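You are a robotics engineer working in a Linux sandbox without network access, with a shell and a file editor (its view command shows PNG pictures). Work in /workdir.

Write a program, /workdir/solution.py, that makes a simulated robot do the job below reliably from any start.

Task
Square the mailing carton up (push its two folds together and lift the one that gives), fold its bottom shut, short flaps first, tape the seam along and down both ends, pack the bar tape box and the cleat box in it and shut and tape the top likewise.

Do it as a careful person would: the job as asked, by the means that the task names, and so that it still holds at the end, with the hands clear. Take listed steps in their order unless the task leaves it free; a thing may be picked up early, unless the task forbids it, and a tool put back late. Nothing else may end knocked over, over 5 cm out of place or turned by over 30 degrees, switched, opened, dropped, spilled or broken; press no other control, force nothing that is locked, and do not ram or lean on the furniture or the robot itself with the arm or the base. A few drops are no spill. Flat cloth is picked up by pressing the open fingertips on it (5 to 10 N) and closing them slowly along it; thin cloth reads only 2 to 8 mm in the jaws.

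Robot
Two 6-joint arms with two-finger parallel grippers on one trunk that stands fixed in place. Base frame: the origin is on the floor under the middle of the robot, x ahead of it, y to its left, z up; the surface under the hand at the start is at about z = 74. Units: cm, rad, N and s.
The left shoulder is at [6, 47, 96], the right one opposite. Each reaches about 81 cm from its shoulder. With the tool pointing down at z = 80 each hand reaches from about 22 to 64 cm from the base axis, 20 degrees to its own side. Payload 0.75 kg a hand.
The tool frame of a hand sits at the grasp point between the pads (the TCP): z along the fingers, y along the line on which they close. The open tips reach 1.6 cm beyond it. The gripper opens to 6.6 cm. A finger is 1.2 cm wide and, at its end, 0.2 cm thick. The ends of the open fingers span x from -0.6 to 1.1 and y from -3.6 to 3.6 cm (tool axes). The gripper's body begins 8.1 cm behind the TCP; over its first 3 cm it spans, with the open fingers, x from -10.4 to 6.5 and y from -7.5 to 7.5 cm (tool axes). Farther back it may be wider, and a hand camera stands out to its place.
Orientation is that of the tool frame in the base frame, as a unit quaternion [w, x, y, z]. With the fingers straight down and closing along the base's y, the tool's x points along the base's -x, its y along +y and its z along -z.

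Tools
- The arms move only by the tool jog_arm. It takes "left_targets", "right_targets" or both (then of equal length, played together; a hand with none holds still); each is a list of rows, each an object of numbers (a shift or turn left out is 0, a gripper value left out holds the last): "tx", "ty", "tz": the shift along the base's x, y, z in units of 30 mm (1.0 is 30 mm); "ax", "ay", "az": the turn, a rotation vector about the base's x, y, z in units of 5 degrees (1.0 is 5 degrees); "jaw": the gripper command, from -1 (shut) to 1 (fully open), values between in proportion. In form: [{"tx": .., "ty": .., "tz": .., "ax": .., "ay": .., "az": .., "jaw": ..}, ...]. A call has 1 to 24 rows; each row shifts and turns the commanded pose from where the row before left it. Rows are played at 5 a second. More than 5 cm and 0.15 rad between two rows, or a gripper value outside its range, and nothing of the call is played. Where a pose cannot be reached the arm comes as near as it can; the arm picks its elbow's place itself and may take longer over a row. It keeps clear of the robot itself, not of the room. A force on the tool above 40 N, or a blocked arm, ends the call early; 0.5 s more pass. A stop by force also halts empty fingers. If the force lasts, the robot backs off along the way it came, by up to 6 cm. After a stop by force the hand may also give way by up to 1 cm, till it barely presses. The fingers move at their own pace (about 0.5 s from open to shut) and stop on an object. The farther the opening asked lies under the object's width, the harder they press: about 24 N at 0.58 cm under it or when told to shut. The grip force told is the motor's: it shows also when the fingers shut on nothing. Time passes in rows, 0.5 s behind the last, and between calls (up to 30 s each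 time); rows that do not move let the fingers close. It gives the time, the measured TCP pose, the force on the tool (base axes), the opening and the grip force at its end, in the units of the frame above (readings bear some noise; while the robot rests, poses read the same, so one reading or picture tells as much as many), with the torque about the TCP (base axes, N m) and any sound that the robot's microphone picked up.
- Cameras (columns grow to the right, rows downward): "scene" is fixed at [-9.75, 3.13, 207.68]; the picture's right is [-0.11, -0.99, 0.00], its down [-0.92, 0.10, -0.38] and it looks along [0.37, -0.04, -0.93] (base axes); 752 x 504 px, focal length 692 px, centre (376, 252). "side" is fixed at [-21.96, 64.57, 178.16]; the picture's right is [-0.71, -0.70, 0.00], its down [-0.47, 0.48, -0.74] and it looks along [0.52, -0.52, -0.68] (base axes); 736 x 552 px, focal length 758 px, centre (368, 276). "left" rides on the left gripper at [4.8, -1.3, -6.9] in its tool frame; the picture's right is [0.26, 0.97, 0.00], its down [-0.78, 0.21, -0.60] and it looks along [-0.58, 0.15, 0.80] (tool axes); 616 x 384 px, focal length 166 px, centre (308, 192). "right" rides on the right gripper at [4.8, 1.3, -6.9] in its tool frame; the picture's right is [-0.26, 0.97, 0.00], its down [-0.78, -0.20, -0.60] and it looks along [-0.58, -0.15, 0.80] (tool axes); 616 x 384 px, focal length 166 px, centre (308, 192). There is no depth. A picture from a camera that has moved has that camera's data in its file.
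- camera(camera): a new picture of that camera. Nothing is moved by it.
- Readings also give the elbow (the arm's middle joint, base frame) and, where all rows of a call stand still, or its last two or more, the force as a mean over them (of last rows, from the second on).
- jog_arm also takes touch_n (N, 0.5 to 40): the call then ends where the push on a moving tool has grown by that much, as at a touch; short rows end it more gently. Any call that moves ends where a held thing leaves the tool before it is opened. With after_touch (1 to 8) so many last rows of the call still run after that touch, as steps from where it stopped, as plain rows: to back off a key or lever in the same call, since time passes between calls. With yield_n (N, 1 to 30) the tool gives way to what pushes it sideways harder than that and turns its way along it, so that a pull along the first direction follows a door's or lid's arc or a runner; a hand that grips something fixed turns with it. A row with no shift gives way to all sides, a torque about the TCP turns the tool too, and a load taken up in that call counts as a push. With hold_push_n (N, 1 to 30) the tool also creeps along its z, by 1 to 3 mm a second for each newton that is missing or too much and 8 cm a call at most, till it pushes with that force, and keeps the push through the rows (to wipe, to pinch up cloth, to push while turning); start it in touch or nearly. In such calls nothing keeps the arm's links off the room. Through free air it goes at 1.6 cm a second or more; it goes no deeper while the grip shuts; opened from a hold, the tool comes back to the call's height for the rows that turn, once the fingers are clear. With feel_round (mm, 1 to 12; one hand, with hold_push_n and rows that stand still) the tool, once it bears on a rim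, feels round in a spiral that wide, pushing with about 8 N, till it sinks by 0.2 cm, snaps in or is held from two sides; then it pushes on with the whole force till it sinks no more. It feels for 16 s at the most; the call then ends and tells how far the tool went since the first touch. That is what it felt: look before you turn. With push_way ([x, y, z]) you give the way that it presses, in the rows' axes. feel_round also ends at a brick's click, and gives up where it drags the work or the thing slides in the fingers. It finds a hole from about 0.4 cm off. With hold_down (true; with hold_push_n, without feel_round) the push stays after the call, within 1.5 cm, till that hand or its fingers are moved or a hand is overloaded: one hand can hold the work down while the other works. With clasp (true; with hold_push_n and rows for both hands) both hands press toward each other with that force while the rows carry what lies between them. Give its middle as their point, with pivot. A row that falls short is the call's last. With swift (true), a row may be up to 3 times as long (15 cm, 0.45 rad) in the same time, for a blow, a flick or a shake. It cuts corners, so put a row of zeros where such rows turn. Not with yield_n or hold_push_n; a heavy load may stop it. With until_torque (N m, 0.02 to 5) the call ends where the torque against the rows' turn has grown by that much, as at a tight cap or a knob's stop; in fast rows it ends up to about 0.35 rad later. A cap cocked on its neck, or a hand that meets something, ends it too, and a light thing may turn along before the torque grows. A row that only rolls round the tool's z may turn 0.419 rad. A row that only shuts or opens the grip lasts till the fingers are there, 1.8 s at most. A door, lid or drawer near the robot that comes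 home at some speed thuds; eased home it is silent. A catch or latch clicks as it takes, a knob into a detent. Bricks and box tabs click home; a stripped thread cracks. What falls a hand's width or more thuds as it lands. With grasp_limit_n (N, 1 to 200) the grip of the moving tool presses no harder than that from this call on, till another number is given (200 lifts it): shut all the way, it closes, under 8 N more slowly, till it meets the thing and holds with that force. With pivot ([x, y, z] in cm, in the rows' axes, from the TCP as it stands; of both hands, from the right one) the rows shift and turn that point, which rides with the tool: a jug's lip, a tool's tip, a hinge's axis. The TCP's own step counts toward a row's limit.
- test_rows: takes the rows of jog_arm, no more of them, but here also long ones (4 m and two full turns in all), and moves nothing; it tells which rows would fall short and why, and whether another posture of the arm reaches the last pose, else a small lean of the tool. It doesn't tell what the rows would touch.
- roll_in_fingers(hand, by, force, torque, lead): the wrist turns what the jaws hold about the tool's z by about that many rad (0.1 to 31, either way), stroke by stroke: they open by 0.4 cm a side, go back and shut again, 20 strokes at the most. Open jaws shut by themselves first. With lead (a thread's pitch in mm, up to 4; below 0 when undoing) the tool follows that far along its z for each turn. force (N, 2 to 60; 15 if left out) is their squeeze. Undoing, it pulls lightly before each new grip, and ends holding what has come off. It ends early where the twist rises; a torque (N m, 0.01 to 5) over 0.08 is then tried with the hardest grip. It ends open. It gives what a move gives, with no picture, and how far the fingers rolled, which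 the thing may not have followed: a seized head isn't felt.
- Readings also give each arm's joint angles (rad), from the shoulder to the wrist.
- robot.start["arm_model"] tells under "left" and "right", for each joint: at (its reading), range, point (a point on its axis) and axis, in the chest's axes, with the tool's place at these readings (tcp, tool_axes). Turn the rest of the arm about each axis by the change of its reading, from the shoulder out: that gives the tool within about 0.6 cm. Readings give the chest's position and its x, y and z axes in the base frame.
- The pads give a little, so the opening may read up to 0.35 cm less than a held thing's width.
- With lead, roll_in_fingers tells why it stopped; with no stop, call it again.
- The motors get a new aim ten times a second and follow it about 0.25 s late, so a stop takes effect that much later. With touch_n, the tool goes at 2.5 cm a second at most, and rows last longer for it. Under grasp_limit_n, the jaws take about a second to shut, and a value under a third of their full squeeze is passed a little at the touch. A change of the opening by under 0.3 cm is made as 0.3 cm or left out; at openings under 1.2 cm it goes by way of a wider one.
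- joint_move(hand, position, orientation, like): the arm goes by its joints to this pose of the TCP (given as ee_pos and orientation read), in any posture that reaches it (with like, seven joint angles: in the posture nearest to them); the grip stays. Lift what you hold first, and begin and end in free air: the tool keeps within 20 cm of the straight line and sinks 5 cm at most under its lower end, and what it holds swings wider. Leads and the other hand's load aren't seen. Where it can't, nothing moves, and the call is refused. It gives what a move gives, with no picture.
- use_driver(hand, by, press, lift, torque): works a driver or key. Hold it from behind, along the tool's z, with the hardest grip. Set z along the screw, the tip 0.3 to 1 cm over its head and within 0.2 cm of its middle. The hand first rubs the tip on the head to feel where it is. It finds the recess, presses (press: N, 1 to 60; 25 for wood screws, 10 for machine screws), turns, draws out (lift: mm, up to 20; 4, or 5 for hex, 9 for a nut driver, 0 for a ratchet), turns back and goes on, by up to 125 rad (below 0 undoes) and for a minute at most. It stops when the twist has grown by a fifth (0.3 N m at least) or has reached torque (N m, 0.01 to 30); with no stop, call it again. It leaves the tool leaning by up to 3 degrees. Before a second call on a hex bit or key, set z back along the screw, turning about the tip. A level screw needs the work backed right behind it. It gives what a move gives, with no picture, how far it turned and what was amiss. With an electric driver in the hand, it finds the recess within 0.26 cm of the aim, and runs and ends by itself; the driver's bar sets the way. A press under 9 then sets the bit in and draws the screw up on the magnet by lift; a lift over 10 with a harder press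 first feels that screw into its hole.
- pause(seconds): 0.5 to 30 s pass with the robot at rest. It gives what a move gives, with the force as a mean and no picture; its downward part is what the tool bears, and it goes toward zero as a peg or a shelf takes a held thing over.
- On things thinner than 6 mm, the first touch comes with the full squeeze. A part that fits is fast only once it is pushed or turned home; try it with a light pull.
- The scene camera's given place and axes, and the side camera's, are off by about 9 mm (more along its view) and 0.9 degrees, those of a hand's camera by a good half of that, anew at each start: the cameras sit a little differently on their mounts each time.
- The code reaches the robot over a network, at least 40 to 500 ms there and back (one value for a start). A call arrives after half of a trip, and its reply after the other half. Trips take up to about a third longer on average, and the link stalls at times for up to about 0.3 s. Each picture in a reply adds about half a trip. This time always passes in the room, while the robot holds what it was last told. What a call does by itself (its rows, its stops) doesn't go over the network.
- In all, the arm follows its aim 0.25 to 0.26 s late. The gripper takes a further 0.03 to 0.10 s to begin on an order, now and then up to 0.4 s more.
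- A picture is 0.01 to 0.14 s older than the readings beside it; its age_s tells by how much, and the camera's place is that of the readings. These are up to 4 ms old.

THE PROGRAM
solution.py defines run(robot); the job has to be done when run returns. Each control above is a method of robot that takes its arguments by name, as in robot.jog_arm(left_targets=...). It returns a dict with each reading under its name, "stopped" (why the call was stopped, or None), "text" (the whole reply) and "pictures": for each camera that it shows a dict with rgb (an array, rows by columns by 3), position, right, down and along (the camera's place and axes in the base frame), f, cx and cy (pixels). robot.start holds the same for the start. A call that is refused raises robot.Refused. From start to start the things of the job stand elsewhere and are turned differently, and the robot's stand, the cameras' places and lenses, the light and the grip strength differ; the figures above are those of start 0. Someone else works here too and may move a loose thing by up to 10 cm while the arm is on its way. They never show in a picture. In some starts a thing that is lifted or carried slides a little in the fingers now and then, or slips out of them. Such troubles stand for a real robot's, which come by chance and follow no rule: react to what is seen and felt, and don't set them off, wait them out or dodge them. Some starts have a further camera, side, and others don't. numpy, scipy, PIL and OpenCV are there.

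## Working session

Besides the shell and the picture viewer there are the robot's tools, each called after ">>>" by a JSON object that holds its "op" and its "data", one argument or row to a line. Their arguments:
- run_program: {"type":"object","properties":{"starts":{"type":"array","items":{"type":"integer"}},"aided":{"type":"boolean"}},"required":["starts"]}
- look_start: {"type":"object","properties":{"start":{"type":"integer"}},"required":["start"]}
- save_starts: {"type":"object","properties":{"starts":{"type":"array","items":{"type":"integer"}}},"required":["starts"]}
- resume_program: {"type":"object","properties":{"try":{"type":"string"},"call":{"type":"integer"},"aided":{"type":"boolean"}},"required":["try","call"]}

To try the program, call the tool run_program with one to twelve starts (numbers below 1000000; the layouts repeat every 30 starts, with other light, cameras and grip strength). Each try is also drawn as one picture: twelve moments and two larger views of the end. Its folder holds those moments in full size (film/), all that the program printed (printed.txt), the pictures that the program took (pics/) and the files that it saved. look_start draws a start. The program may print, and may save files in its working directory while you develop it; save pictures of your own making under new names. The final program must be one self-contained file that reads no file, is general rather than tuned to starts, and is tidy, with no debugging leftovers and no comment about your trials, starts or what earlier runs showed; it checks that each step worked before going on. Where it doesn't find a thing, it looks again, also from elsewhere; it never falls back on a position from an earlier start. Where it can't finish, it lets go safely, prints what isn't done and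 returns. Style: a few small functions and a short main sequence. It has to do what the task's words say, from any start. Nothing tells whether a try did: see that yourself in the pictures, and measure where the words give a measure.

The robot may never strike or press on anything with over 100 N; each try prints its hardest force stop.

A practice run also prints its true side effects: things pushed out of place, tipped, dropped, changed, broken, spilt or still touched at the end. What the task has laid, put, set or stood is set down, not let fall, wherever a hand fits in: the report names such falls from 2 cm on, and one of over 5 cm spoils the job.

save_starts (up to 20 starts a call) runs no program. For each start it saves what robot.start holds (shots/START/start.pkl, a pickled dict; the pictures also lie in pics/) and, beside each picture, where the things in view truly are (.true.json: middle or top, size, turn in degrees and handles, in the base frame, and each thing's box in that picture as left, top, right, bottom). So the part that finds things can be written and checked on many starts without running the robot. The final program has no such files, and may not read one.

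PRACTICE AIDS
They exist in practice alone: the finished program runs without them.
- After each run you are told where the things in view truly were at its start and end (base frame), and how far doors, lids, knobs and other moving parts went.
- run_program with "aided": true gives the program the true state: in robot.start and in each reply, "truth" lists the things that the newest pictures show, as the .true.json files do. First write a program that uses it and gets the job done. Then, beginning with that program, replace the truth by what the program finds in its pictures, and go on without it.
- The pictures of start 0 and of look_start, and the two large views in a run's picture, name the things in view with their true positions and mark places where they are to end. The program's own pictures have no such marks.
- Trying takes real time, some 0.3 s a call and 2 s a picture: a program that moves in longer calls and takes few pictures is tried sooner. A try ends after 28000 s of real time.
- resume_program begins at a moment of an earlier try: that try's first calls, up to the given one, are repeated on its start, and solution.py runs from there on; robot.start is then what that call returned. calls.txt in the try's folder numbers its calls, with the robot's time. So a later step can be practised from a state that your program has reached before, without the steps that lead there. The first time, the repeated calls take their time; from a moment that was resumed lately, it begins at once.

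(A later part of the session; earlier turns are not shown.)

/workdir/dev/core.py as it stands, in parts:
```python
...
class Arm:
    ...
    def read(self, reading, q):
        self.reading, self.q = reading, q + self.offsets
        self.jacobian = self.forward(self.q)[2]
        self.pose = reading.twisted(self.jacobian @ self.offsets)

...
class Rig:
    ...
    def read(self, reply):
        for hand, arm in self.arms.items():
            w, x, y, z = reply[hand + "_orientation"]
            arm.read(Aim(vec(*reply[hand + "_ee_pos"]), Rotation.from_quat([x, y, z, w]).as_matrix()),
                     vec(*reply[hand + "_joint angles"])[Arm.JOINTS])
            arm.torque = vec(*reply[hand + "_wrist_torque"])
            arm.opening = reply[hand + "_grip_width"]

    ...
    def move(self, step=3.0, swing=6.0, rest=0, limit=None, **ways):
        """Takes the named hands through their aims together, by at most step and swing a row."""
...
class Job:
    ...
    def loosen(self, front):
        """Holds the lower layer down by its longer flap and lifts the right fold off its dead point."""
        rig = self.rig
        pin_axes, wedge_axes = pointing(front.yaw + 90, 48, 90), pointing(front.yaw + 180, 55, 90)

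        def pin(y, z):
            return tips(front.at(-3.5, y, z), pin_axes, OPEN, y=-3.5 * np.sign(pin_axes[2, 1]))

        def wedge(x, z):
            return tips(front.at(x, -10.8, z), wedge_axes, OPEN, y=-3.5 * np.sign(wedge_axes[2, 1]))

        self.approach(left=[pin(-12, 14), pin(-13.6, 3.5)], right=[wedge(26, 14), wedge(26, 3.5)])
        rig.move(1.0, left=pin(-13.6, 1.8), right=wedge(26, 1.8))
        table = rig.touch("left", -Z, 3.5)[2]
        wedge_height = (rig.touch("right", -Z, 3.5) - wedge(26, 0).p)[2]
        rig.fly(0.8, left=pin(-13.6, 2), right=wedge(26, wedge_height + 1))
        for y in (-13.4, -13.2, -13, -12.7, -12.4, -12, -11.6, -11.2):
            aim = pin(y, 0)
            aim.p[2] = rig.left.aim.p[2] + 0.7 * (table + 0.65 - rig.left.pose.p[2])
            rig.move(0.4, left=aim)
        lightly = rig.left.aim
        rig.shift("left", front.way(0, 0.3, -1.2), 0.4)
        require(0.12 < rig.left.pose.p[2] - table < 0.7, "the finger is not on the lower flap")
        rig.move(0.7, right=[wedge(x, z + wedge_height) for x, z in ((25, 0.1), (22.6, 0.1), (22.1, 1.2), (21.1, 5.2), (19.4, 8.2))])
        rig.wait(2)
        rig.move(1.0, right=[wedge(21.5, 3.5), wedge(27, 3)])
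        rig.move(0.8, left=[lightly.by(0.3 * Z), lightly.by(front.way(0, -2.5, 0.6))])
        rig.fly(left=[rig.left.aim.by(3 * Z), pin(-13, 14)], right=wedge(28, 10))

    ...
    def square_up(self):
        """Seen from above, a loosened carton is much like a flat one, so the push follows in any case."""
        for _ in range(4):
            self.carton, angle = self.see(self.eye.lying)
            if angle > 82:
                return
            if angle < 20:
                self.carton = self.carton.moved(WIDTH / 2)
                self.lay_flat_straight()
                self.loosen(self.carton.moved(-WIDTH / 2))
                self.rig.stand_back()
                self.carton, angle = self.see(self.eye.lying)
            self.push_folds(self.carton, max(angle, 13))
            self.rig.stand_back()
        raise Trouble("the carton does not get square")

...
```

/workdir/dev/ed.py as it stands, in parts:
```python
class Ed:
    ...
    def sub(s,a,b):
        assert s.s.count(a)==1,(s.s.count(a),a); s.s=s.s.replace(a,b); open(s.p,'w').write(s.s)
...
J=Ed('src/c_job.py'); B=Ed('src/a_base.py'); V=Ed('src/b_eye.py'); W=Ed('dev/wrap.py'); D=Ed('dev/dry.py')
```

```bash
cd /workdir && PYTHONPATH=dev python3 - <<'E'
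from ed import *
J.sub("""        rig.move(0.7, right=[wedge(x, z + wedge_height) for x, z in ((25, 0.1), (22.6, 0.1), (22.1, 1.2), (21.1, 5.2), (19.4, 8.2))])
""","""        lift = (25, 0.1), (22.6, 0.1), (22.1, 1.2), (21.1, 5.2), (20.1, 7.0)
        rig.move(0.7, right=[wedge(x, z + wedge_height) for x, z in lift])
""")
J.sub("max(angle, 13)","max(angle, 12)")
E
cat dev/ed.py; python3 - <<'E'
import re
s=open('/workdir/dev/tp').read()
s=s.replace("""if [cam(f) for f in al[i:i+4]]==['scene','scene','right','right'] and n(al[i+1])-n(al[i])==1 and n(al[i+3])-n(al[i+2])>=3 and n(al[i+2])-n(al[i+1])<=4: fs+=al[i+2:i+4]""",
"""if [cam(f) for f in al[i:i+4]]==['scene','scene','right','right'] and n(al[i+1])-n(al[i])==1 and n(al[i+3])-n(al[i+2])>=3 and n(al[i+2])-n(al[i+1])<=5: fs+=al[i+2:i+4]""")
s=s.replace("al=sorted(glob.glob(d+'/pics/*.png')+glob.glob(d+'/pics/*.jpg'))","al=sorted(glob.glob(d+'/pics/*.png'))")
open('/workdir/dev/tp','w').write(s)
E
dev/tp 111_start4; ls runs/111_start46/pics/*.png | xargs -n1 basename | tr '\n' ' '
```

```text
class Ed:
    def __init__(s,p): s.p='/workdir/'+p; s.s=open(s.p).read()
    def sub(s,a,b):
        assert s.s.count(a)==1,(s.s.count(a),a); s.s=s.s.replace(a,b); open(s.p,'w').write(s.s)
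    def block(s,a,b,new):
        assert s.s.count(a)==1,(s.s.count(a),a); i=s.s.index(a); j=s.s.index(b,i+1) if b else len(s.s); s.s=s.s[:i]+new+s.s[j:]; open(s.p,'w').write(s.s)
J=Ed('src/c_job.py'); B=Ed('src/a_base.py'); V=Ed('src/b_eye.py'); W=Ed('dev/wrap.py'); D=Ed('dev/dry.py')
/workdir/runs/111_start46 108
/workdir/runs/111_start48 106
000_left.png 000_right.png 000_scene.png 000_side.png 002_scene.png 005_left.png 007_left.png 009_left.png 012_left.png 014_left.png 018_right.png 021_right.png 023_right.png 026_right.png 030_right.png 033_scene.png 034_scene.png 035_scene.png 036_scene.png 039_right.png 040_scene.png 041_scene.png 045_left.png 048_left.png 059_left.png 062_left.png 064_left.png 075_left.png 078_scene.png 079_scene.png 081_scene.png 086_scene.png 088_scene.png 125_scene.png 127_scene.png 145_scene.png 146_scene.png 149_scene.png 158_scene.png 159_scene.png 161_scene.png 169_scene.png 171_scene.png 179_scene.png 180_scene.png 181_scene.png 183_scene.png 191_scene.png 193_scene.png 199_scene.png 202_right.png 204_right.png 214_right.png 215_scene.png 216_right.png 235_right.png 236_scene.png 237_right.png 244_right.png 245_scene.png 246_right.png 266_right.png 269_scene.png 270_scene.png 272_right.png 276_right.png 281_scene.png 282_scene.png 285_scene.png 292_scene.png 293_scene.png 294_scene.png 296_scene.png 304_scene.png 306_left.png 308_left.png 313_scene.png 320_left.png 322_scene.png 324_left.png 326_left.png 331_scene.png 338_left.png 340_scene.png 342_scene.png 349_scene.png 350_scene.png 351_scene.png 353_scene.png 361_scene.png 363_scene.png 369_scene.png 372_right.png 374_right.png 384_right.png 385_scene.png 386_right.png 403_right.png 404_scene.png 405_right.png 412_right.png 413_scene.png 414_right.png 434_right.png 438_scene.png 439_scene.png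 441_right.png 445_right.png 
```

View /workdir/m.png

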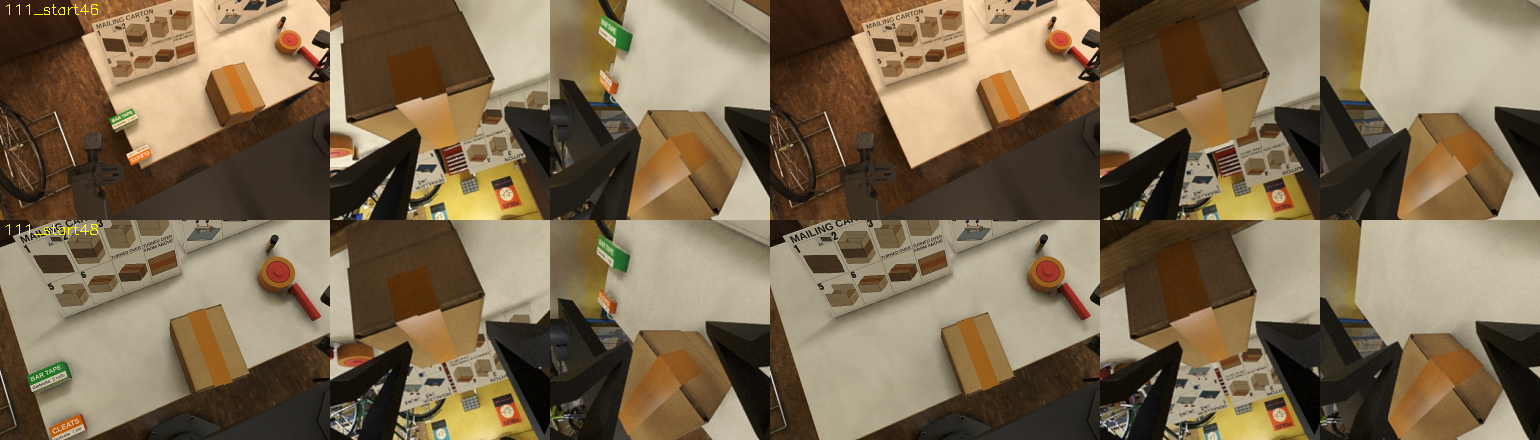

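```bash
cd /workdir && dev/prep tries=4
```

```text
(no output)
```

>>> {"op": "run_program", "data": {
  "starts": [0,3,4,6,7,8],
  "aided": true
}}

```text
start 0: the program ran to its end; ended at 1268 s after 507 calls; force stops 0; side effects: none; picture: runs/117_start0/film.png
truly, at the start (base frame, cm): mailing carton middle [41.3, -16.9, 74.2], turned -82.0 degrees; bar tape box middle [52.0, 17.0, 76.5], turned -90.0 degrees; mailing carton inside top [36.9, -17.6, 81.3], turned -82.0 degrees; cleat box middle [36.8, 11.1, 75.5], turned -38.0 degrees; mailing carton back wall middle [43.4, -30.7, 75.1], turned to 178.0 degrees (shut 90.0, open 0.0); mailing carton back top flap middle [52.0, -29.5, 75.1], turned to 0.0 degrees (shut 90.0, open 0.0); mailing carton back bottom flap middle [34.9, -32.0, 75.1], turned to 0.0 degrees (shut 90.0, open 0.0); red tape gun middle [47.2, -49.8, 76.9], turned 15.0 degrees; mailing carton front top flap middle [49.9, -15.6, 74.2], turned to 0.0 degrees (shut 90.0, open 0.0); mailing carton left wall middle [40.9, -13.9, 74.8], turned to 2.0 degrees (shut 90.0, open 0.0); mailing carton left top flap middle [49.1, -12.7, 74.8], turned to 0.0 degrees (shut 90.0, open 0.0); mailing carton front bottom flap middle [32.8, -18.2, 74.2], turned to 0.0 degrees (shut 90.0, open 0.0); mailing carton left bottom flap middle [32.8, -15.1, 74.8], turned to 0.0 degrees (shut 90.0, open 0.0); derailleur leaflet middle [78.9, -38.0, 87.3], turned -90.0 degrees
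truly, at the end (base frame, cm): mailing carton middle [38.4, -24.7, 86.1], turned -7.0 degrees; bar tape box middle [51.9, 27.5, 76.5], turned -90.0 degrees; mailing carton inside top [39.2, -17.6, 90.6], turned -7.0 degrees; cleat box middle [35.7, 27.4, 75.5], turned -90.0 degrees; mailing carton front bottom flap middle [38.8, -21.2, 91.2], turned to 90.4 degrees (shut 90.0, open 0.0); mailing carton left bottom flap middle [32.9, -16.9, 90.6], turned to 93.0 degrees (shut 90.0, open 0.0); mailing carton left wall middle [29.4, -16.4, 86.1], turned to 88.0 degrees (shut 90.0, open 0.0); mailing carton right bottom flap middle [46.1, -18.3, 90.6], turned to 93.4 degrees (shut 90.0, open 0.0); mailing carton back bottom flap middle [40.1, -14.1, 91.2], turned to 90.5 degrees (shut 90.0, open 0.0); mailing carton front top flap middle [38.4, -24.7, 77.5], turned to 1.2 degrees (shut 90.0, open 0.0); mailing carton right wall middle [49.6, -18.9, 86.1], turned to 88.0 degrees (shut 90.0, open 0.0); red tape gun middle [47.3, -49.9, 76.9], turned 15.0 degrees; mailing carton left top flap middle [29.4, -16.4, 77.9], turned to 0.0 degrees (shut 90.0, open 0.0); mailing carton back wall middle [40.6, -10.5, 86.1], turned to 92.0 degrees (shut 90.0, open 0.0); mailing carton back top flap middle [40.6, -10.6, 77.5], turned to 0.4 degrees (shut 90.0, open 0.0)
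truly, parts that move: mailing carton back wall turns from 90 (shut) to 0 (open) degrees: 178 at the start, 45 to 178 on the way, 92 at the end; mailing carton back top flap turns from 90 (shut) to 0 (open) degrees: 0 at the start, -1.8 to 2.8 on the way, 0.4 at the end; mailing carton back bottom flap turns from 90 (shut) to 0 (open) degrees: 0 at the start, -1.5 to 90.5 on the way, 90.5 at the end; mailing carton front top flap turns from 90 (shut) to 0 (open) degrees: 0 at the start, -0.7 to 5.1 on the way, 1.2 at the end; mailing carton left wall turns from 90 (shut) to 0 (open) degrees: 2 at the start, 2 to 135 on the way, 88 at the end; mailing carton left top flap turns from 90 (shut) to 0 (open) degrees: 0 at the start, 0 to 0 on the way, 0 at the end; mailing carton front bottom flap turns from 90 (shut) to 0 (open) degrees: 0 at the start, -2.2 to 90.7 on the way, 90.4 at the end; mailing carton left bottom flap turns from 90 (shut) to 0 (open) degrees: 0 at the start, 0 to 158 on the way, 93 at the end

start 3: the program ran to its end; ended at 998 s after 440 calls; force stops 0; side effects: none; picture: runs/117_start3/film.png
truly, at the start (base frame, cm): bar tape box middle [52.0, 12.0, 76.5], turned -90.0 degrees; mailing carton inside top [41.9, -18.8, 81.3], turned -130.0 degrees; cleat box middle [41.1, 14.0, 75.5], turned 94.0 degrees; mailing carton back wall middle [36.4, -32.4, 75.1], turned to 178.0 degrees (shut 90.0, open 0.0); mailing carton back bottom flap middle [29.7, -26.9, 75.1], turned to 0.0 degrees (shut 90.0, open 0.0); mailing carton left wall middle [47.2, -19.3, 74.8], turned to 2.0 degrees (shut 90.0, open 0.0); mailing carton front bottom flap middle [38.6, -16.1, 74.2], turned to 0.0 degrees (shut 90.0, open 0.0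); mailing carton left bottom flap middle [40.9, -14.0, 74.8], turned to 0.0 degrees (shut 90.0, open 0.0); mailing carton right wall middle [34.4, -34.7, 74.4], turned to 2.0 degrees (shut 90.0, open 0.0); mailing carton right bottom flap middle [28.1, -29.4, 74.4], turned to -0.0 degrees (shut 90.0, open 0.0); mailing carton back top flap middle [43.0, -37.9, 75.1], turned to 0.0 degrees (shut 90.0, open 0.0); mailing carton front top flap middle [51.9, -27.1, 74.2], turned to 0.0 degrees (shut 90.0, open 0.0); mailing carton left top flap middle [53.6, -24.5, 74.8], turned to 0.0 degrees (shut 90.0, open 0.0); mailing carton right top flap middle [40.8, -40.0, 74.4], turned to -0.0 degrees (shut 90.0, open 0.0); red tape gun middle [48.0, -49.9, 76.9], turned 16.0 degrees
truly, at the end (base frame, cm): mailing carton middle [37.6, -24.8, 79.2], turned 177.0 degrees; bar tape box middle [37.0, -16.8, 77.0], turned 88.0 degrees; mailing carton inside top [38.0, -17.7, 74.8], turned 177.0 degrees; cleat box middle [42.3, -15.8, 76.2], turned -93.0 degrees; mailing carton front top flap middle [37.8, -21.3, 84.3], turned to 90.3 degrees (shut 90.0, open 0.0); mailing carton right top flap middle [31.0, -17.2, 83.9], turned to 90.6 degrees (shut 90.0, open 0.0); mailing carton left top flap middle [44.3, -18.1, 83.9], turned to 90.3 degrees (shut 90.0, open 0.0); mailing carton right wall middle [27.5, -17.1, 79.2], turned to 87.3 degrees (shut 90.0, open 0.0); mailing carton back top flap middle [37.5, -14.0, 84.3], turned to 90.4 degrees (shut 90.0, open 0.0); red tape gun middle [49.2, -49.8, 76.9], turned 16.0 degrees; mailing carton front bottom flap middle [37.8, -21.3, 74.2], turned to 90.0 degrees (shut 90.0, open 0.0); mailing carton right bottom flap middle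 [31.0, -17.2, 74.5], turned to 89.7 degrees (shut 90.0, open 0.0); mailing carton left wall middle [47.8, -18.1, 79.2], turned to 87.3 degrees (shut 90.0, open 0.0); mailing carton left bottom flap middle [44.3, -18.1, 74.5], turned to 89.7 degrees (shut 90.0, open 0.0); mailing carton back wall middle [37.7, -10.5, 79.2], turned to 92.7 degrees (shut 90.0, open 0.0); mailing carton back bottom flap middle [37.5, -14.0, 74.2], turned to 90.0 degrees (shut 90.0, open 0.0)
truly, parts that move: mailing carton back wall turns from 90 (shut) to 0 (open) degrees: 178 at the start, 45 to 178 on the way, 92.7 at the end; mailing carton back bottom flap turns from 90 (shut) to 0 (open) degrees: 0 at the start, -1.8 to 90.4 on the way, 90 at the end; mailing carton left wall turns from 90 (shut) to 0 (open) degrees: 2 at the start, 2 to 135 on the way, 87.3 at the end; mailing carton front bottom flap turns from 90 (shut) to 0 (open) degrees: 0 at the start, -1.8 to 90.4 on the way, 90 at the end; mailing carton left bottom flap turns from 90 (shut) to 0 (open) degrees: 0 at the start, 0 to 154.5 on the way, 89.7 at the end; mailing carton right wall turns from 90 (shut) to 0 (open) degrees: 2 at the start, 2 to 135 on the way, 87.3 at the end; mailing carton right bottom flap turns from 90 (shut) to 0 (open) degrees: -0 at the start, -0 to 153.4 on the way, 89.7 at the end; mailing carton back top flap turns from 90 (shut) to 0 (open) degrees: 0 at the start, -1.9 to 90.4 on the way, 90.4 at the end

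start 4: the program ran to its end; ended at 1065 s after 416 calls; force stops 0; side effects: none; picture: runs/117_start4/film.png
truly, at the start (base frame, cm): mailing carton middle [39.1, -11.0, 74.2], turned -80.0 degrees; bar tape box middle [52.0, 12.0, 76.5], turned -90.0 degrees; mailing carton inside top [34.8, -11.8, 81.3], turned -80.0 degrees; cleat box middle [39.2, 14.9, 75.5], turned 95.0 degrees; mailing carton back bottom flap middle [33.1, -26.3, 75.1], turned to 0.0 degrees (shut 90.0, open 0.0); mailing carton back wall middle [41.6, -24.8, 75.1], turned to 178.0 degrees (shut 90.0, open 0.0); mailing carton front bottom flap middle [30.6, -12.5, 74.2], turned to 0.0 degrees (shut 90.0, open 0.0); mailing carton left bottom flap middle [30.5, -9.5, 74.8], turned to 0.0 degrees (shut 90.0, open 0.0); mailing carton back top flap middle [50.1, -23.3, 75.1], turned to 0.0 degrees (shut 90.0, open 0.0); mailing carton left wall middle [38.6, -8.0, 74.8], turned to 2.0 degrees (shut 90.0, open 0.0); mailing carton right top flap middle [50.3, -26.3, 74.4], turned to -0.0 degrees (shut 90.0, open 0.0); mailing carton left top flap middle [46.7, -6.6, 74.8], turned to 0.0 degrees (shut 90.0, open 0.0); mailing carton front top flap middle [47.6, -9.5, 74.2], turned to 0.0 degrees (shut 90.0, open 0.0); red tape gun middle [47.8, -50.4, 76.9], turned 17.0 degrees; carton leaflet middle [73.7, 8.0, 87.3], turned -99.0 degrees
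truly, at the end (base frame, cm): mailing carton middle [37.8, -25.4, 79.2], turned 172.0 degrees; bar tape box middle [37.7, -18.0, 77.0], turned 83.0 degrees; mailing carton inside top [38.7, -18.2, 74.8], turned 172.0 degrees; cleat box middle [43.3, -17.0, 76.2], turned -96.0 degrees; mailing carton front top flap middle [38.2, -21.8, 84.3], turned to 90.3 degrees (shut 90.0, open 0.0); mailing carton right top flap middle [31.9, -17.2, 83.8], turned to 92.0 degrees (shut 90.0, open 0.0); mailing carton left top flap middle [45.0, -19.2, 83.9], turned to 90.8 degrees (shut 90.0, open 0.0); mailing carton back top flap middle [38.7, -14.6, 84.3], turned to 90.4 degrees (shut 90.0, open 0.0); mailing carton right wall middle [28.4, -16.8, 79.2], turned to 87.9 degrees (shut 90.0, open 0.0); red tape gun middle [48.0, -50.5, 76.9], turned 17.0 degrees; mailing carton front bottom flap middle [38.2, -21.8, 74.2], turned to 90.0 degrees (shut 90.0, open 0.0); mailing carton left wall middle [48.6, -19.6, 79.2], turned to 87.9 degrees (shut 90.0, open 0.0); mailing carton right bottom flap middle [32.0, -17.2, 74.5], turned to 89.7 degrees (shut 90.0, open 0.0); mailing carton left bottom flap middle [45.0, -19.2, 74.5], turned to 89.7 degrees (shut 90.0, open 0.0); mailing carton back wall middle [39.2, -11.1, 79.2], turned to 92.1 degrees (shut 90.0, open 0.0); mailing carton back bottom flap middle [38.7, -14.6, 74.2], turned to 90.0 degrees (shut 90.0, open 0.0)
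truly, parts that move: mailing carton back bottom flap turns from 90 (shut) to 0 (open) degrees: 0 at the start, -1.7 to 90.5 on the way, 90 at the end; mailing carton back wall turns from 90 (shut) to 0 (open) degrees: 178 at the start, 45 to 178 on the way, 92.1 at the end; mailing carton front bottom flap turns from 90 (shut) to 0 (open) degrees: 0 at the start, -2.1 to 90.6 on the way, 90 at the end; mailing carton left bottom flap turns from 90 (shut) to 0 (open) degrees: 0 at the start, 0 to 159.7 on the way, 89.7 at the end; mailing carton back top flap turns from 90 (shut) to 0 (open) degrees: 0 at the start, -1.5 to 90.4 on the way, 90.4 at the end; mailing carton left wall turns from 90 (shut) to 0 (open) degrees: 2 at the start, 2 to 135 on the way, 87.9 at the end; mailing carton right top flap turns from 90 (shut) to 0 (open) degrees: -0 at the start, -0 to 153.2 on the way, 92 at the end; mailing carton left top flap turns from 90 (shut) to 0 (open) degrees: 0 at the start, 0 to 149.6 on the way, 90.8 at the end

start 6: the program ran to its end; ended at 1175 s after 468 calls; force stops 0; side effects: none; picture: runs/117_start6/film.png
truly, at the start (base frame, cm): bar tape box middle [52.0, 12.0, 76.5], turned -90.0 degrees; mailing carton inside top [40.5, -13.0, 81.3], turned -90.0 degrees; cleat box middle [38.5, 6.8, 75.5], turned 5.0 degrees; mailing carton back bottom flap middle [36.4, -27.0, 75.1], turned to 0.0 degrees (shut 90.0, open 0.0); mailing carton right bottom flap middle [36.8, -30.0, 74.4], turned to -0.0 degrees (shut 90.0, open 0.0); mailing carton front bottom flap middle [36.4, -13.0, 74.2], turned to 0.0 degrees (shut 90.0, open 0.0); mailing carton back wall middle [45.0, -27.0, 75.1], turned to 178.0 degrees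 (shut 90.0, open 0.0); mailing carton left bottom flap middle [36.8, -10.0, 74.8], turned to 0.0 degrees (shut 90.0, open 0.0); mailing carton right wall middle [45.0, -30.0, 74.4], turned to 2.0 degrees (shut 90.0, open 0.0); mailing carton left wall middle [45.0, -10.0, 74.8], turned to 2.0 degrees (shut 90.0, open 0.0); mailing carton back top flap middle [53.6, -27.0, 75.1], turned to 0.0 degrees (shut 90.0, open 0.0); mailing carton right top flap middle [53.2, -30.0, 74.4], turned to -0.0 degrees (shut 90.0, open 0.0); mailing carton front top flap middle [53.6, -13.0, 74.2], turned to 0.0 degrees (shut 90.0, open 0.0); mailing carton left top flap middle [53.2, -10.0, 74.8], turned to 0.0 degrees (shut 90.0, open 0.0); red tape gun middle [46.0, -53.0, 76.9], turned 10.0 degrees
truly, at the end (base frame, cm): mailing carton middle [38.0, -24.9, 79.2], turned 176.0 degrees; bar tape box middle [37.6, -17.6, 77.0], turned 85.0 degrees; mailing carton inside top [38.6, -17.8, 74.8], turned 176.0 degrees; cleat box middle [43.1, -16.4, 76.2], turned 83.0 degrees; mailing carton front top flap middle [38.3, -21.4, 84.3], turned to 90.4 degrees (shut 90.0, open 0.0); mailing carton right top flap middle [31.8, -17.2, 83.6], turned to 94.3 degrees (shut 90.0, open 0.0); mailing carton left top flap middle [45.0, -18.3, 83.8], turned to 92.2 degrees (shut 90.0, open 0.0); mailing carton back top flap middle [38.5, -14.1, 84.3], turned to 90.5 degrees (shut 90.0, open 0.0); mailing carton right wall middle [28.2, -17.0, 79.2], turned to 88.4 degrees (shut 90.0, open 0.0); red tape gun middle [46.4, -53.0, 76.9], turned 11.0 degrees; mailing carton front bottom flap middle [38.3, -21.4, 74.2], turned to 90.0 degrees (shut 90.0, open 0.0); mailing carton right bottom flap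 middle [31.8, -17.2, 74.5], turned to 89.7 degrees (shut 90.0, open 0.0); mailing carton left wall middle [48.6, -18.5, 79.2], turned to 88.4 degrees (shut 90.0, open 0.0); mailing carton left bottom flap middle [45.0, -18.3, 74.5], turned to 89.7 degrees (shut 90.0, open 0.0); mailing carton back wall middle [38.8, -10.6, 79.2], turned to 91.6 degrees (shut 90.0, open 0.0); mailing carton back bottom flap middle [38.5, -14.1, 74.2], turned to 90.0 degrees (shut 90.0, open 0.0)
truly, parts that move: mailing carton back bottom flap turns from 90 (shut) to 0 (open) degrees: 0 at the start, -1.7 to 90.5 on the way, 90 at the end; mailing carton right bottom flap turns from 90 (shut) to 0 (open) degrees: -0 at the start, -0 to 154.8 on the way, 89.7 at the end; mailing carton front bottom flap turns from 90 (shut) to 0 (open) degrees: 0 at the start, -1.8 to 90.7 on the way, 90 at the end; mailing carton back wall turns from 90 (shut) to 0 (open) degrees: 178 at the start, 45 to 178 on the way, 91.6 at the end; mailing carton left bottom flap turns from 90 (shut) to 0 (open) degrees: 0 at the start, 0 to 155.1 on the way, 89.7 at the end; mailing carton right wall turns from 90 (shut) to 0 (open) degrees: 2 at the start, 2 to 135 on the way, 88.4 at the end; mailing carton left wall turns from 90 (shut) to 0 (open) degrees: 2 at the start, 2 to 135 on the way, 88.4 at the end; mailing carton back top flap turns from 90 (shut) to 0 (open) degrees: 0 at the start, -1.7 to 90.5 on the way, 90.5 at the end

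start 7: the program ran to its end; ended at 1003 s after 418 calls; force stops 0; side effects: none; picture: runs/117_start7/film.png
truly, at the start (base frame, cm): mailing carton middle [39.3, -7.1, 74.2], turned -78.0 degrees; bar tape box middle [52.0, 12.0, 76.5], turned -90.0 degrees; mailing carton inside top [34.9, -8.0, 81.3], turned -78.0 degrees; cleat box middle [39.8, 17.8, 75.5], turned 3.0 degrees; mailing carton back bottom flap middle [33.8, -22.6, 75.1], turned to 0.0 degrees (shut 90.0, open 0.0); mailing carton front bottom flap middle [30.9, -8.9, 74.2], turned to 0.0 degrees (shut 90.0, open 0.0); mailing carton left bottom flap middle [30.6, -5.9, 74.8], turned to 0.0 degrees (shut 90.0, open 0.0); mailing carton back wall middle [42.3, -20.7, 75.1], turned to 178.0 degrees (shut 90.0, open 0.0); mailing carton left wall middle [38.7, -4.1, 74.8], turned to 2.0 degrees (shut 90.0, open 0.0); mailing carton back top flap middle [50.7, -18.9, 75.1], turned to 0.0 degrees (shut 90.0, open 0.0); mailing carton front top flap middle [47.7, -5.2, 74.2], turned to 0.0 degrees (shut 90.0, open 0.0); mailing carton left top flap middle [46.7, -2.4, 74.8], turned to 0.0 degrees (shut 90.0, open 0.0); mailing carton right top flap middle [51.0, -21.9, 74.4], turned to -0.0 degrees (shut 90.0, open 0.0); carton leaflet middle [77.8, 9.0, 87.3], turned -87.0 degrees
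truly, at the end (base frame, cm): mailing carton middle [38.4, -25.1, 79.2], turned 174.0 degrees; bar tape box middle [38.2, -17.3, 77.0], turned 85.0 degrees; mailing carton inside top [39.2, -18.0, 74.8], turned 174.0 degrees; cleat box middle [43.6, -16.6, 76.2], turned 83.0 degrees; mailing carton front top flap middle [38.8, -21.6, 84.3], turned to 90.4 degrees (shut 90.0, open 0.0); mailing carton right top flap middle [32.4, -17.2, 83.7], turned to 92.8 degrees (shut 90.0, open 0.0); mailing carton left top flap middle [45.5, -18.8, 83.8], turned to 91.1 degrees (shut 90.0, open 0.0); mailing carton back top flap middle [39.1, -14.4, 84.3], turned to 90.5 degrees (shut 90.0, open 0.0); red tape gun middle [45.8, -52.5, 76.9], turned 19.0 degrees; mailing carton right wall middle [28.8, -16.9, 79.2], turned to 88.0 degrees (shut 90.0, open 0.0); mailing carton front bottom flap middle [38.8, -21.6, 74.2], turned to 90.0 degrees (shut 90.0, open 0.0); mailing carton right bottom flap middle [32.4, -17.2, 74.5], turned to 89.7 degrees (shut 90.0, open 0.0); mailing carton left wall middle [49.1, -19.0, 79.2], turned to 88.0 degrees (shut 90.0, open 0.0); mailing carton left bottom flap middle [45.5, -18.8, 74.5], turned to 89.7 degrees (shut 90.0, open 0.0); mailing carton back wall middle [39.4, -10.8, 79.2], turned to 92.0 degrees (shut 90.0, open 0.0); mailing carton back bottom flap middle [39.1, -14.4, 74.2], turned to 90.0 degrees (shut 90.0, open 0.0)
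truly, parts that move: mailing carton back bottom flap turns from 90 (shut) to 0 (open) degrees: 0 at the start, -1.7 to 90.5 on the way, 90 at the end; mailing carton front bottom flap turns from 90 (shut) to 0 (open) degrees: 0 at the start, -1.9 to 90.7 on the way, 90 at the end; mailing carton left bottom flap turns from 90 (shut) to 0 (open) degrees: 0 at the start, 0 to 155 on the way, 89.7 at the end; mailing carton back wall turns from 90 (shut) to 0 (open) degrees: 178 at the start, 45 to 178 on the way, 92 at the end; mailing carton left wall turns from 90 (shut) to 0 (open) degrees: 2 at the start, 2 to 135 on the way, 88 at the end; mailing carton back top flap turns from 90 (shut) to 0 (open) degrees: 0 at the start, -1.7 to 90.5 on the way, 90.5 at the end; mailing carton front top flap turns from 90 (shut) to 0 (open) degrees: 0 at the start, -6.9 to 90.6 on the way, 90.4 at the end; mailing carton left top flap turns from 90 (shut) to 0 (open) degrees: 0 at the start, 0 to 149.8 on the way, 91.1 at the end

start 8: the program ran to its end; ended at 254 s after 115 calls; force stops 0; side effects: none; picture: runs/117_start8/film.png
truly, at the start (base frame, cm): mailing carton middle [36.6, -8.4, 74.2], turned -95.0 degrees; bar tape box middle [47.0, 7.0, 76.5], turned -90.0 degrees; mailing carton inside top [32.2, -8.0, 81.3], turned -95.0 degrees; cleat box middle [33.6, 10.9, 75.5], turned 91.0 degrees; mailing carton back bottom flap middle [26.8, -21.5, 75.1], turned to 0.0 degrees (shut 90.0, open 0.0); mailing carton back wall middle [35.4, -22.3, 75.1], turned to 178.0 degrees (shut 90.0, open 0.0); mailing carton front bottom flap middle [28.0, -7.6, 74.2], turned to 0.0 degrees (shut 90.0, open 0.0); mailing carton left bottom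 flap middle [28.7, -4.6, 74.8], turned to 0.0 degrees (shut 90.0, open 0.0); mailing carton left wall middle [36.9, -5.4, 74.8], turned to 2.0 degrees (shut 90.0, open 0.0); mailing carton back top flap middle [44.0, -23.1, 75.1], turned to 0.0 degrees (shut 90.0, open 0.0); mailing carton front top flap middle [45.2, -9.2, 74.2], turned to 0.0 degrees (shut 90.0, open 0.0); mailing carton left top flap middle [45.1, -6.1, 74.8], turned to 0.0 degrees (shut 90.0, open 0.0)
truly, at the end (base frame, cm): mailing carton middle [36.6, -8.4, 74.2], turned -95.0 degrees; bar tape box middle [51.5, 9.9, 76.5], turned -88.0 degrees; mailing carton inside top [32.2, -8.0, 81.3], turned -95.0 degrees; cleat box middle [35.7, 27.9, 75.5], turned 89.0 degrees; carton leaflet middle [71.0, 6.8, 87.3], turned -94.0 degrees; mailing carton left top flap middle [45.1, -6.1, 74.8], turned to 0.0 degrees (shut 90.0, open 0.0); mailing carton right bottom flap middle [26.9, -24.6, 74.4], turned to -0.0 degrees (shut 90.0, open 0.0); mailing carton left wall middle [36.9, -5.4, 74.8], turned to 2.0 degrees (shut 90.0, open 0.0); mailing carton front top flap middle [45.2, -9.2, 74.2], turned to 0.0 degrees (shut 90.0, open 0.0); mailing carton back wall middle [35.4, -22.3, 75.1], turned to 178.0 degrees (shut 90.0, open 0.0); mailing carton back bottom flap middle [26.8, -21.5, 75.1], turned to 0.0 degrees (shut 90.0, open 0.0); red tape gun middle [43.1, -58.5, 76.9], turned 22.0 degrees; mailing carton back top flap middle [44.0, -23.1, 75.1], turned to 0.0 degrees (shut 90.0, open 0.0); mailing carton left bottom flap middle [28.7, -4.6, 74.8], turned to 0.0 degrees (shut 90.0, open 0.0); mailing carton front bottom flap middle [28.0, -7.6, 74.2], turned to 0.0 degrees (shut 90.0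, open 0.0)
truly, parts that move: mailing carton back bottom flap turns from 90 (shut) to 0 (open) degrees: 0 at the start, 0 to 0 on the way, 0 at the end; mailing carton back wall turns from 90 (shut) to 0 (open) degrees: 178 at the start, 178 to 178 on the way, 178 at the end; mailing carton front bottom flap turns from 90 (shut) to 0 (open) degrees: 0 at the start, 0 to 0 on the way, 0 at the end; mailing carton left bottom flap turns from 90 (shut) to 0 (open) degrees: 0 at the start, 0 to 0 on the way, 0 at the end; mailing carton left wall turns from 90 (shut) to 0 (open) degrees: 2 at the start, 2 to 2 on the way, 2 at the end; mailing carton back top flap turns from 90 (shut) to 0 (open) degrees: 0 at the start, 0 to 0 on the way, 0 at the end; mailing carton front top flap turns from 90 (shut) to 0 (open) degrees: 0 at the start, 0 to 0 on the way, 0 at the end; mailing carton left top flap turns from 90 (shut) to 0 (open) degrees: 0 at the start, 0 to 0 on the way, 0 at the end
```

```bash
cd /workdir; dev/sum 117; dev/tp 117
```

```text
##### 117_start0
survey@0: fl(42.6,-23.0,-81.4) | cal 0.89,0.85,0.84,0.84,0.75,0.72,0.89,0.89,0.80,0.65,0.73
clear@34:
square@61: | 62 ly q1.33 (41.3,-16.7,-81.6) a-1/2 fl(42.3,-23.6,-81.9) fl(38.8,-4.1,-83.6) fl(39.1,-4.3,-92.2) fl(44.5,-9.2,-93.3) | 115 ly q1.04 (46.3,-2.4,-95.5) a7/12 | 134 ly q0.98 (47.0,-4.4,-89.9) a90/88
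stand@134: | 135 ly q0.99 (47.0,-4.4,-90.0) a90/88 w86 0,1,0,-0
short1@146: w86 0,1,0,-0 | STOP 151 stopped in row 4 (left hand): the held thing left the tool; the commanded pose is now the measured o w90 93,93,-1,-0 cov-0.31,-0.34
tape1@157: w90 93,93,-1,-0 w87 93,93,-1,-0 w88 98,93,91,90 b31 b32 b32 w88 94,93,90,90 | 244 taped False -0.01,0.12,0.22,0.31,0.38 | TROUBLE 244 [('shut_and_tape', 1244), ('check_tape', 1228), ('require', 42)] | tape1: the seam is not taped all along w88 94,93,90,90 b33 b33 b33 w88 93,93,90,90 | 329 taped False -0.01,0.13,0.22,0.31,0.37 | TROUBLE 329 [('shut_and_tape', 1244), ('check_tape', 1228), ('require', 42)] | tape1: the seam is not taped all along w88 93,93,90,90 b32 b32 b32 w88 93,93,90,90 | 414 taped False 0.00,0.12,0.21,0.30,0.38 | TROUBLE 414 [('shut_and_tape', 1244), ('check_tape', 1228), ('require', 42)] | tape1: the seam is not taped all along w88 93,93,90,90 b32 b32 b33 w88 93,93,90,90 | 499 taped False 0.00,0.12,0.22,0.31,0.38 | TROUBLE 499 [('shut_and_tape', 1244), ('check_tape', 1228), ('require', 42)] | tape1: the seam is not taped all along | GIVE UP | end 507 real 1510
##### 117_start3
survey@0: fly=np.float64(-25.85215943603788), | cal 0.70,0.81,0.77,0.80,0.90,0.73,0.84,0.82,0.81,0.72,0.79
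clear@34:
square@61: | 62 ly q0.81 (45.7,-21.7,-129.9) a-1/2 fl(41.2,-27.1,-129.9) fl(39.0,-4.7,-132.9) fl(39.1,-3.7,-94.3) fl(39.0,-3.7,-91.9) fl(44.4,-9.4,-92.4) | 120 ly q1.24 (45.8,-2.8,-95.4) a7/11 | 138 ly q1.51 (46.5,-4.3,-95.0) a88/87
stand@138: | 139 ly q1.54 (46.5,-4.3,-95.2) a89/87 w86 0,1,0,-0
short1@150: w86 0,1,0,-0 w89 90,90,-2,-2 cov-0.29,-0.39
tape1@161: w89 90,90,-2,-2 w87 90,90,-1,-1 w87 90,91,90,90 b30 b31 b31 w87 90,91,90,90 tp0.47 tp0.66 tp0.43
gun1@256:
over@257: w87 90,91,90,90 tp0.47 w87 ?,90,90,? | 270 taped False -0.20,-0.31,-0.29,-0.30,-0.33
cleat@270: w87 0,-0,0,-0 w87 -0,-0,0,?
bar@298: w87 -0,-0,0,? | TROUBLE 305 [('<lambda>', 1312), ('pack_box', 1291), ('take_box', 869), ('require', 42)] | bar: the bar tape box is not in the hand w87 -0,-0,0,?
short2@334: w87 -0,-0,0,? | STOP 339 stopped in row 4 (left hand): the held thing left the tool; the commanded pose is now the measured o w87 87,90,0,? cov-0.27,-0.31
tape2@345: w87 87,90,0,? w87 87,90,-1,-0 w87 90,91,90,90 b28 | 396 held_gun q0.69 (0.3,-0.1,2.1,29.7) e(1.1,-0.2,-0.2) b29 w87 90,91,90,90 tp0.48 tp0.50 tp0.44
gun2@439: | end 440 real 1220
##### 117_start4
survey@0: fl(40.1,-18.7,-79.6) | cal 0.69,0.87,0.91,0.71,0.80,0.72,0.78,0.78,0.78,0.59,0.71
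clear@34:
square@61: | 62 ly q1.18 (39.4,-10.9,-79.8) a-8/2 fl(40.6,-17.8,-79.9) fl(39.2,-4.2,-79.5) fl(39.3,-3.8,-90.3) fl(44.7,-9.6,-90.9) | 114 ly q1.09 (46.0,-2.7,-94.2) a9/12 | 132 ly q1.05 (47.8,-4.2,-93.9) a89/89
stand@132: | 133 ly q1.05 (47.8,-4.3,-93.9) a89/89 w87 1,1,0,-0
short1@144: w87 1,1,0,-0 | STOP 149 stopped in row 4 (right hand): the held thing left the tool; the commanded pose is now the measured w89 94,89,0,-0 cov-0.25,-0.33
tape1@155: w89 94,89,0,-0 w87 94,89,-1,-0 w88 97,93,91,90 b27 b29 b28 w88 94,93,90,90 tp0.19 tp0.56 tp0.45
gun1@249:
over@250: w88 94,93,90,90 tp0.18 w88 ?,91,90,? | 263 taped False 0.02,0.02,0.03,0.02,0.02
cleat@263: w88 0,-0,0,1 w88 -0,-0,-0,?
bar@291: w88 -0,-0,-0,?
short2@309: w88 -0,-0,-0,? w88 88,90,-0,? cov-0.25,-0.27
tape2@320: w88 88,90,-0,? w88 88,90,-1,0 w88 94,92,90,90 b31 b30 b31 w88 91,92,90,90 tp0.26 tp0.66 tp0.45
gun2@415: | end 416 real 1264
##### 117_start6
survey@0: fly=np.float64(-22.904206614969127), | cal 0.82,0.90,0.92,0.73,0.88,0.74,0.83,0.81,0.74,0.61,0.78
clear@34: | 36 thing l cle q0.42 (37.1,-11.6,-69.2) e(-1.4,-18.4,-74.2) | 39 thing l cle q0.19 NONE true(38.5,6.8,5.0) | 61 thing l bar q0.54 (49.8,9.1,90.7) e(2.6,0.4,-179.3)
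square@79: | 80 ly q1.08 (45.1,-12.8,-90.1) a0/2 fl(45.2,-19.9,-90.2) fl(44.6,-9.1,-90.1) | 121 ly q1.21 (45.7,-2.3,-92.6) a6/12 | 138 ly q1.44 (46.8,-2.2,-92.2) a79/89 e(0.3,2.7,-0.2) | 155 ly q1.46 (47.4,-1.3,-92.0) a78/92 e(0.2,3.4,-0.0) | 172 ly q1.21 (48.4,-3.4,-91.0) a87/92 e(0.1,1.2,-0.0)
stand@172: | 173 ly q1.20 (48.5,-1.6,-91.7) a80/92 e(0.2,3.0,-0.7) w88 0,1,0,0
short1@184: w88 0,1,0,0 w87 0,1,-0,0 w89 91,91,-0,0 cov-0.29,-0.35
tape1@205: w89 91,91,-0,0 w88 91,90,-2,0 w88 98,94,91,90 b26 b27 b27 w88 94,94,90,90 tp0.49 tp0.68 tp0.48
gun1@301:
over@302: w88 94,94,90,90 tp0.49 w88 ?,93,90,? | 315 taped False 0.07,-0.02,0.03,0.02,-0.04
cleat@315: w88 0,-0,1,1 w88 -0,-0,-0,?
bar@343: w88 -0,-0,-0,?
short2@361: w88 -0,-0,-0,? w88 88,91,-1,? cov-0.26,-0.33
tape2@372: w88 88,91,-1,? w88 87,90,-1,0 w88 98,94,91,90 b28 b29 b28 w88 92,94,90,90 tp0.52 tp0.68 tp0.56
gun2@467: | end 468 real 1374
##### 117_start7
survey@0: | 2 flat q1.34 (39.4,-13.2,-78.0) e(-1.3,0.7,-0.0) | cal 0.91,0.84,0.95,0.64,0.82,0.90,0.86,0.87,0.77,0.58,0.84
clear@34:
square@61: | 62 ly q1.33 (39.2,-7.0,-78.3) a0/2 fl(40.6,-13.8,-78.1) fl(39.0,-4.1,-77.3) fl(39.2,-4.1,-90.3) fl(44.4,-9.1,-90.4) | 114 ly q1.19 (45.9,-2.5,-93.0) a5/12 | 133 ly q1.28 (47.5,-4.2,-92.5) a90/88
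stand@133: | 134 ly q1.28 (47.5,-4.2,-92.6) a90/88 w86 0,1,0,-1
short1@145: w86 0,1,0,-1 | STOP 150 stopped in row 4 (left hand): the held thing left the tool; the commanded pose is now the measured o w88 91,92,-0,-1 cov-0.27,-0.30
tape1@156: w88 91,92,-0,-1 w87 91,91,-1,-1 w88 98,93,91,90 b34 b35 b35 w88 93,93,90,90 tp0.41 tp0.58 tp0.39
gun1@252:
over@253: w88 93,93,90,90 tp0.41 w88 ?,92,90,? | 266 taped False 0.04,-0.23,-0.18,-0.19,-0.21
cleat@266: w88 0,-0,1,0 w88 -0,0,0,?
bar@294: w88 -0,0,0,?
short2@312: w88 -0,0,0,? w88 88,89,0,? cov-0.23,-0.29
tape2@323: w88 88,89,0,? w88 88,89,-1,-0 w88 97,93,91,90 b36 b35 b36 w88 91,93,90,90 tp0.44 tp0.52 tp0.39
gun2@417: | end 418 real 1197
##### 117_start8
survey@0: fl(36.9,-14.9,-96.1) | cal 0.87,0.83,0.94,0.83,0.93,0.94,0.93,0.91,0.72,0.72,0.74
clear@34: | 51 thing l bar q0.17 NONE true(52.5,9.0,-89.0) | SHORT 53 left  row 4 (row 4: the arm is stretched; short by 1.2 cm and 0.0 rad) | SHORT 61 left  row 6 (row 6: joint 2 at its end (1 is at the shoulder); short by 0.5 cm and 0.07 rad) | TROUBLE 62 [('clear_table', 889), ('take_box', 869), ('require', 42)] | clear: the bar tape box is not in the hand | SHORT 69 left  row 7 (row 7: the arm is stretched; short by 1.0 cm and 0.0 rad) | SHORT 71 left  row 1 (row 1: the arm is stretched; short by 1.0 cm and 0.052 rad) | SHORT 73 left  row 1 (row 1: the arm is stretched; short by 2.1 cm and 0.017 rad) | SHORT 74 left  row 1 (row 1: the arm is stretched; short by 1.2 cm and 0.07 rad) | SHORT 76 left  row 1 (row 1: the arm is stretched; short by 1.5 cm and 0.07 rad) | SHORT 78 left  row 2 (row 2: the arm is stretched; short by 0.5 cm and 0.017 rad) | TROUBLE 79 [('clear_table', 889), ('take_box', 869), ('require', 42)] | clear: the bar tape box is not in the hand | SHORT 83 left  row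 1 (row 1: the arm is stretched; short by 2.6 cm and 0.017 rad) | SHORT 86 left  row 1 (row 1: the arm is stretched; short by 0.9 cm and 0.0 rad) | SHORT 88 left  row 1 (row 1: the arm is stretched; short by 0.9 cm and 0.07 rad) | SHORT 90 left  row 1 (row 1: the arm is stretched; short by 1.3 cm and 0.07 rad) | SHORT 92 left  row 1 (row 1: the arm is stretched; short by 0.3 cm and 0.017 rad) | TROUBLE 93 [('clear_table', 889), ('take_box', 869), ('require', 42)] | clear: the bar tape box is not in the hand | SHORT 97 left  row 1 (row 1: the arm is stretched; short by 2.5 cm and 0.017 rad) | SHORT 100 left  row 1 (row 1: the arm is stretched; short by 0.8 cm and 0.0 rad) | SHORT 102 left  row 1 (row 1: the arm is stretched; short by 0.9 cm and 0.07 rad) | SHORT 104 left  row 1 (row 1: the arm is stretched; short by 1.3 cm and 0.07 rad) | SHORT 106 left  row 1 (row 1: the arm is stretched; short by 0.4 cm and 0.052 rad) | TROUBLE 107 [('clear_table', 889), ('take_box', 869), ('require', 42)] | clear: the bar tape box is not in the hand | SHORT 111 left  row 1 (row 1: the arm is stretched; short by 2.7 cm and 0.017 rad) | SHORT 114 left  row 1 (row 1: the arm is stretched; short by 1.0 cm and 0.0 rad) | GIVE UP | end 115 real 303
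/workdir/runs/117_start0 121
/workdir/runs/117_start8 42
```

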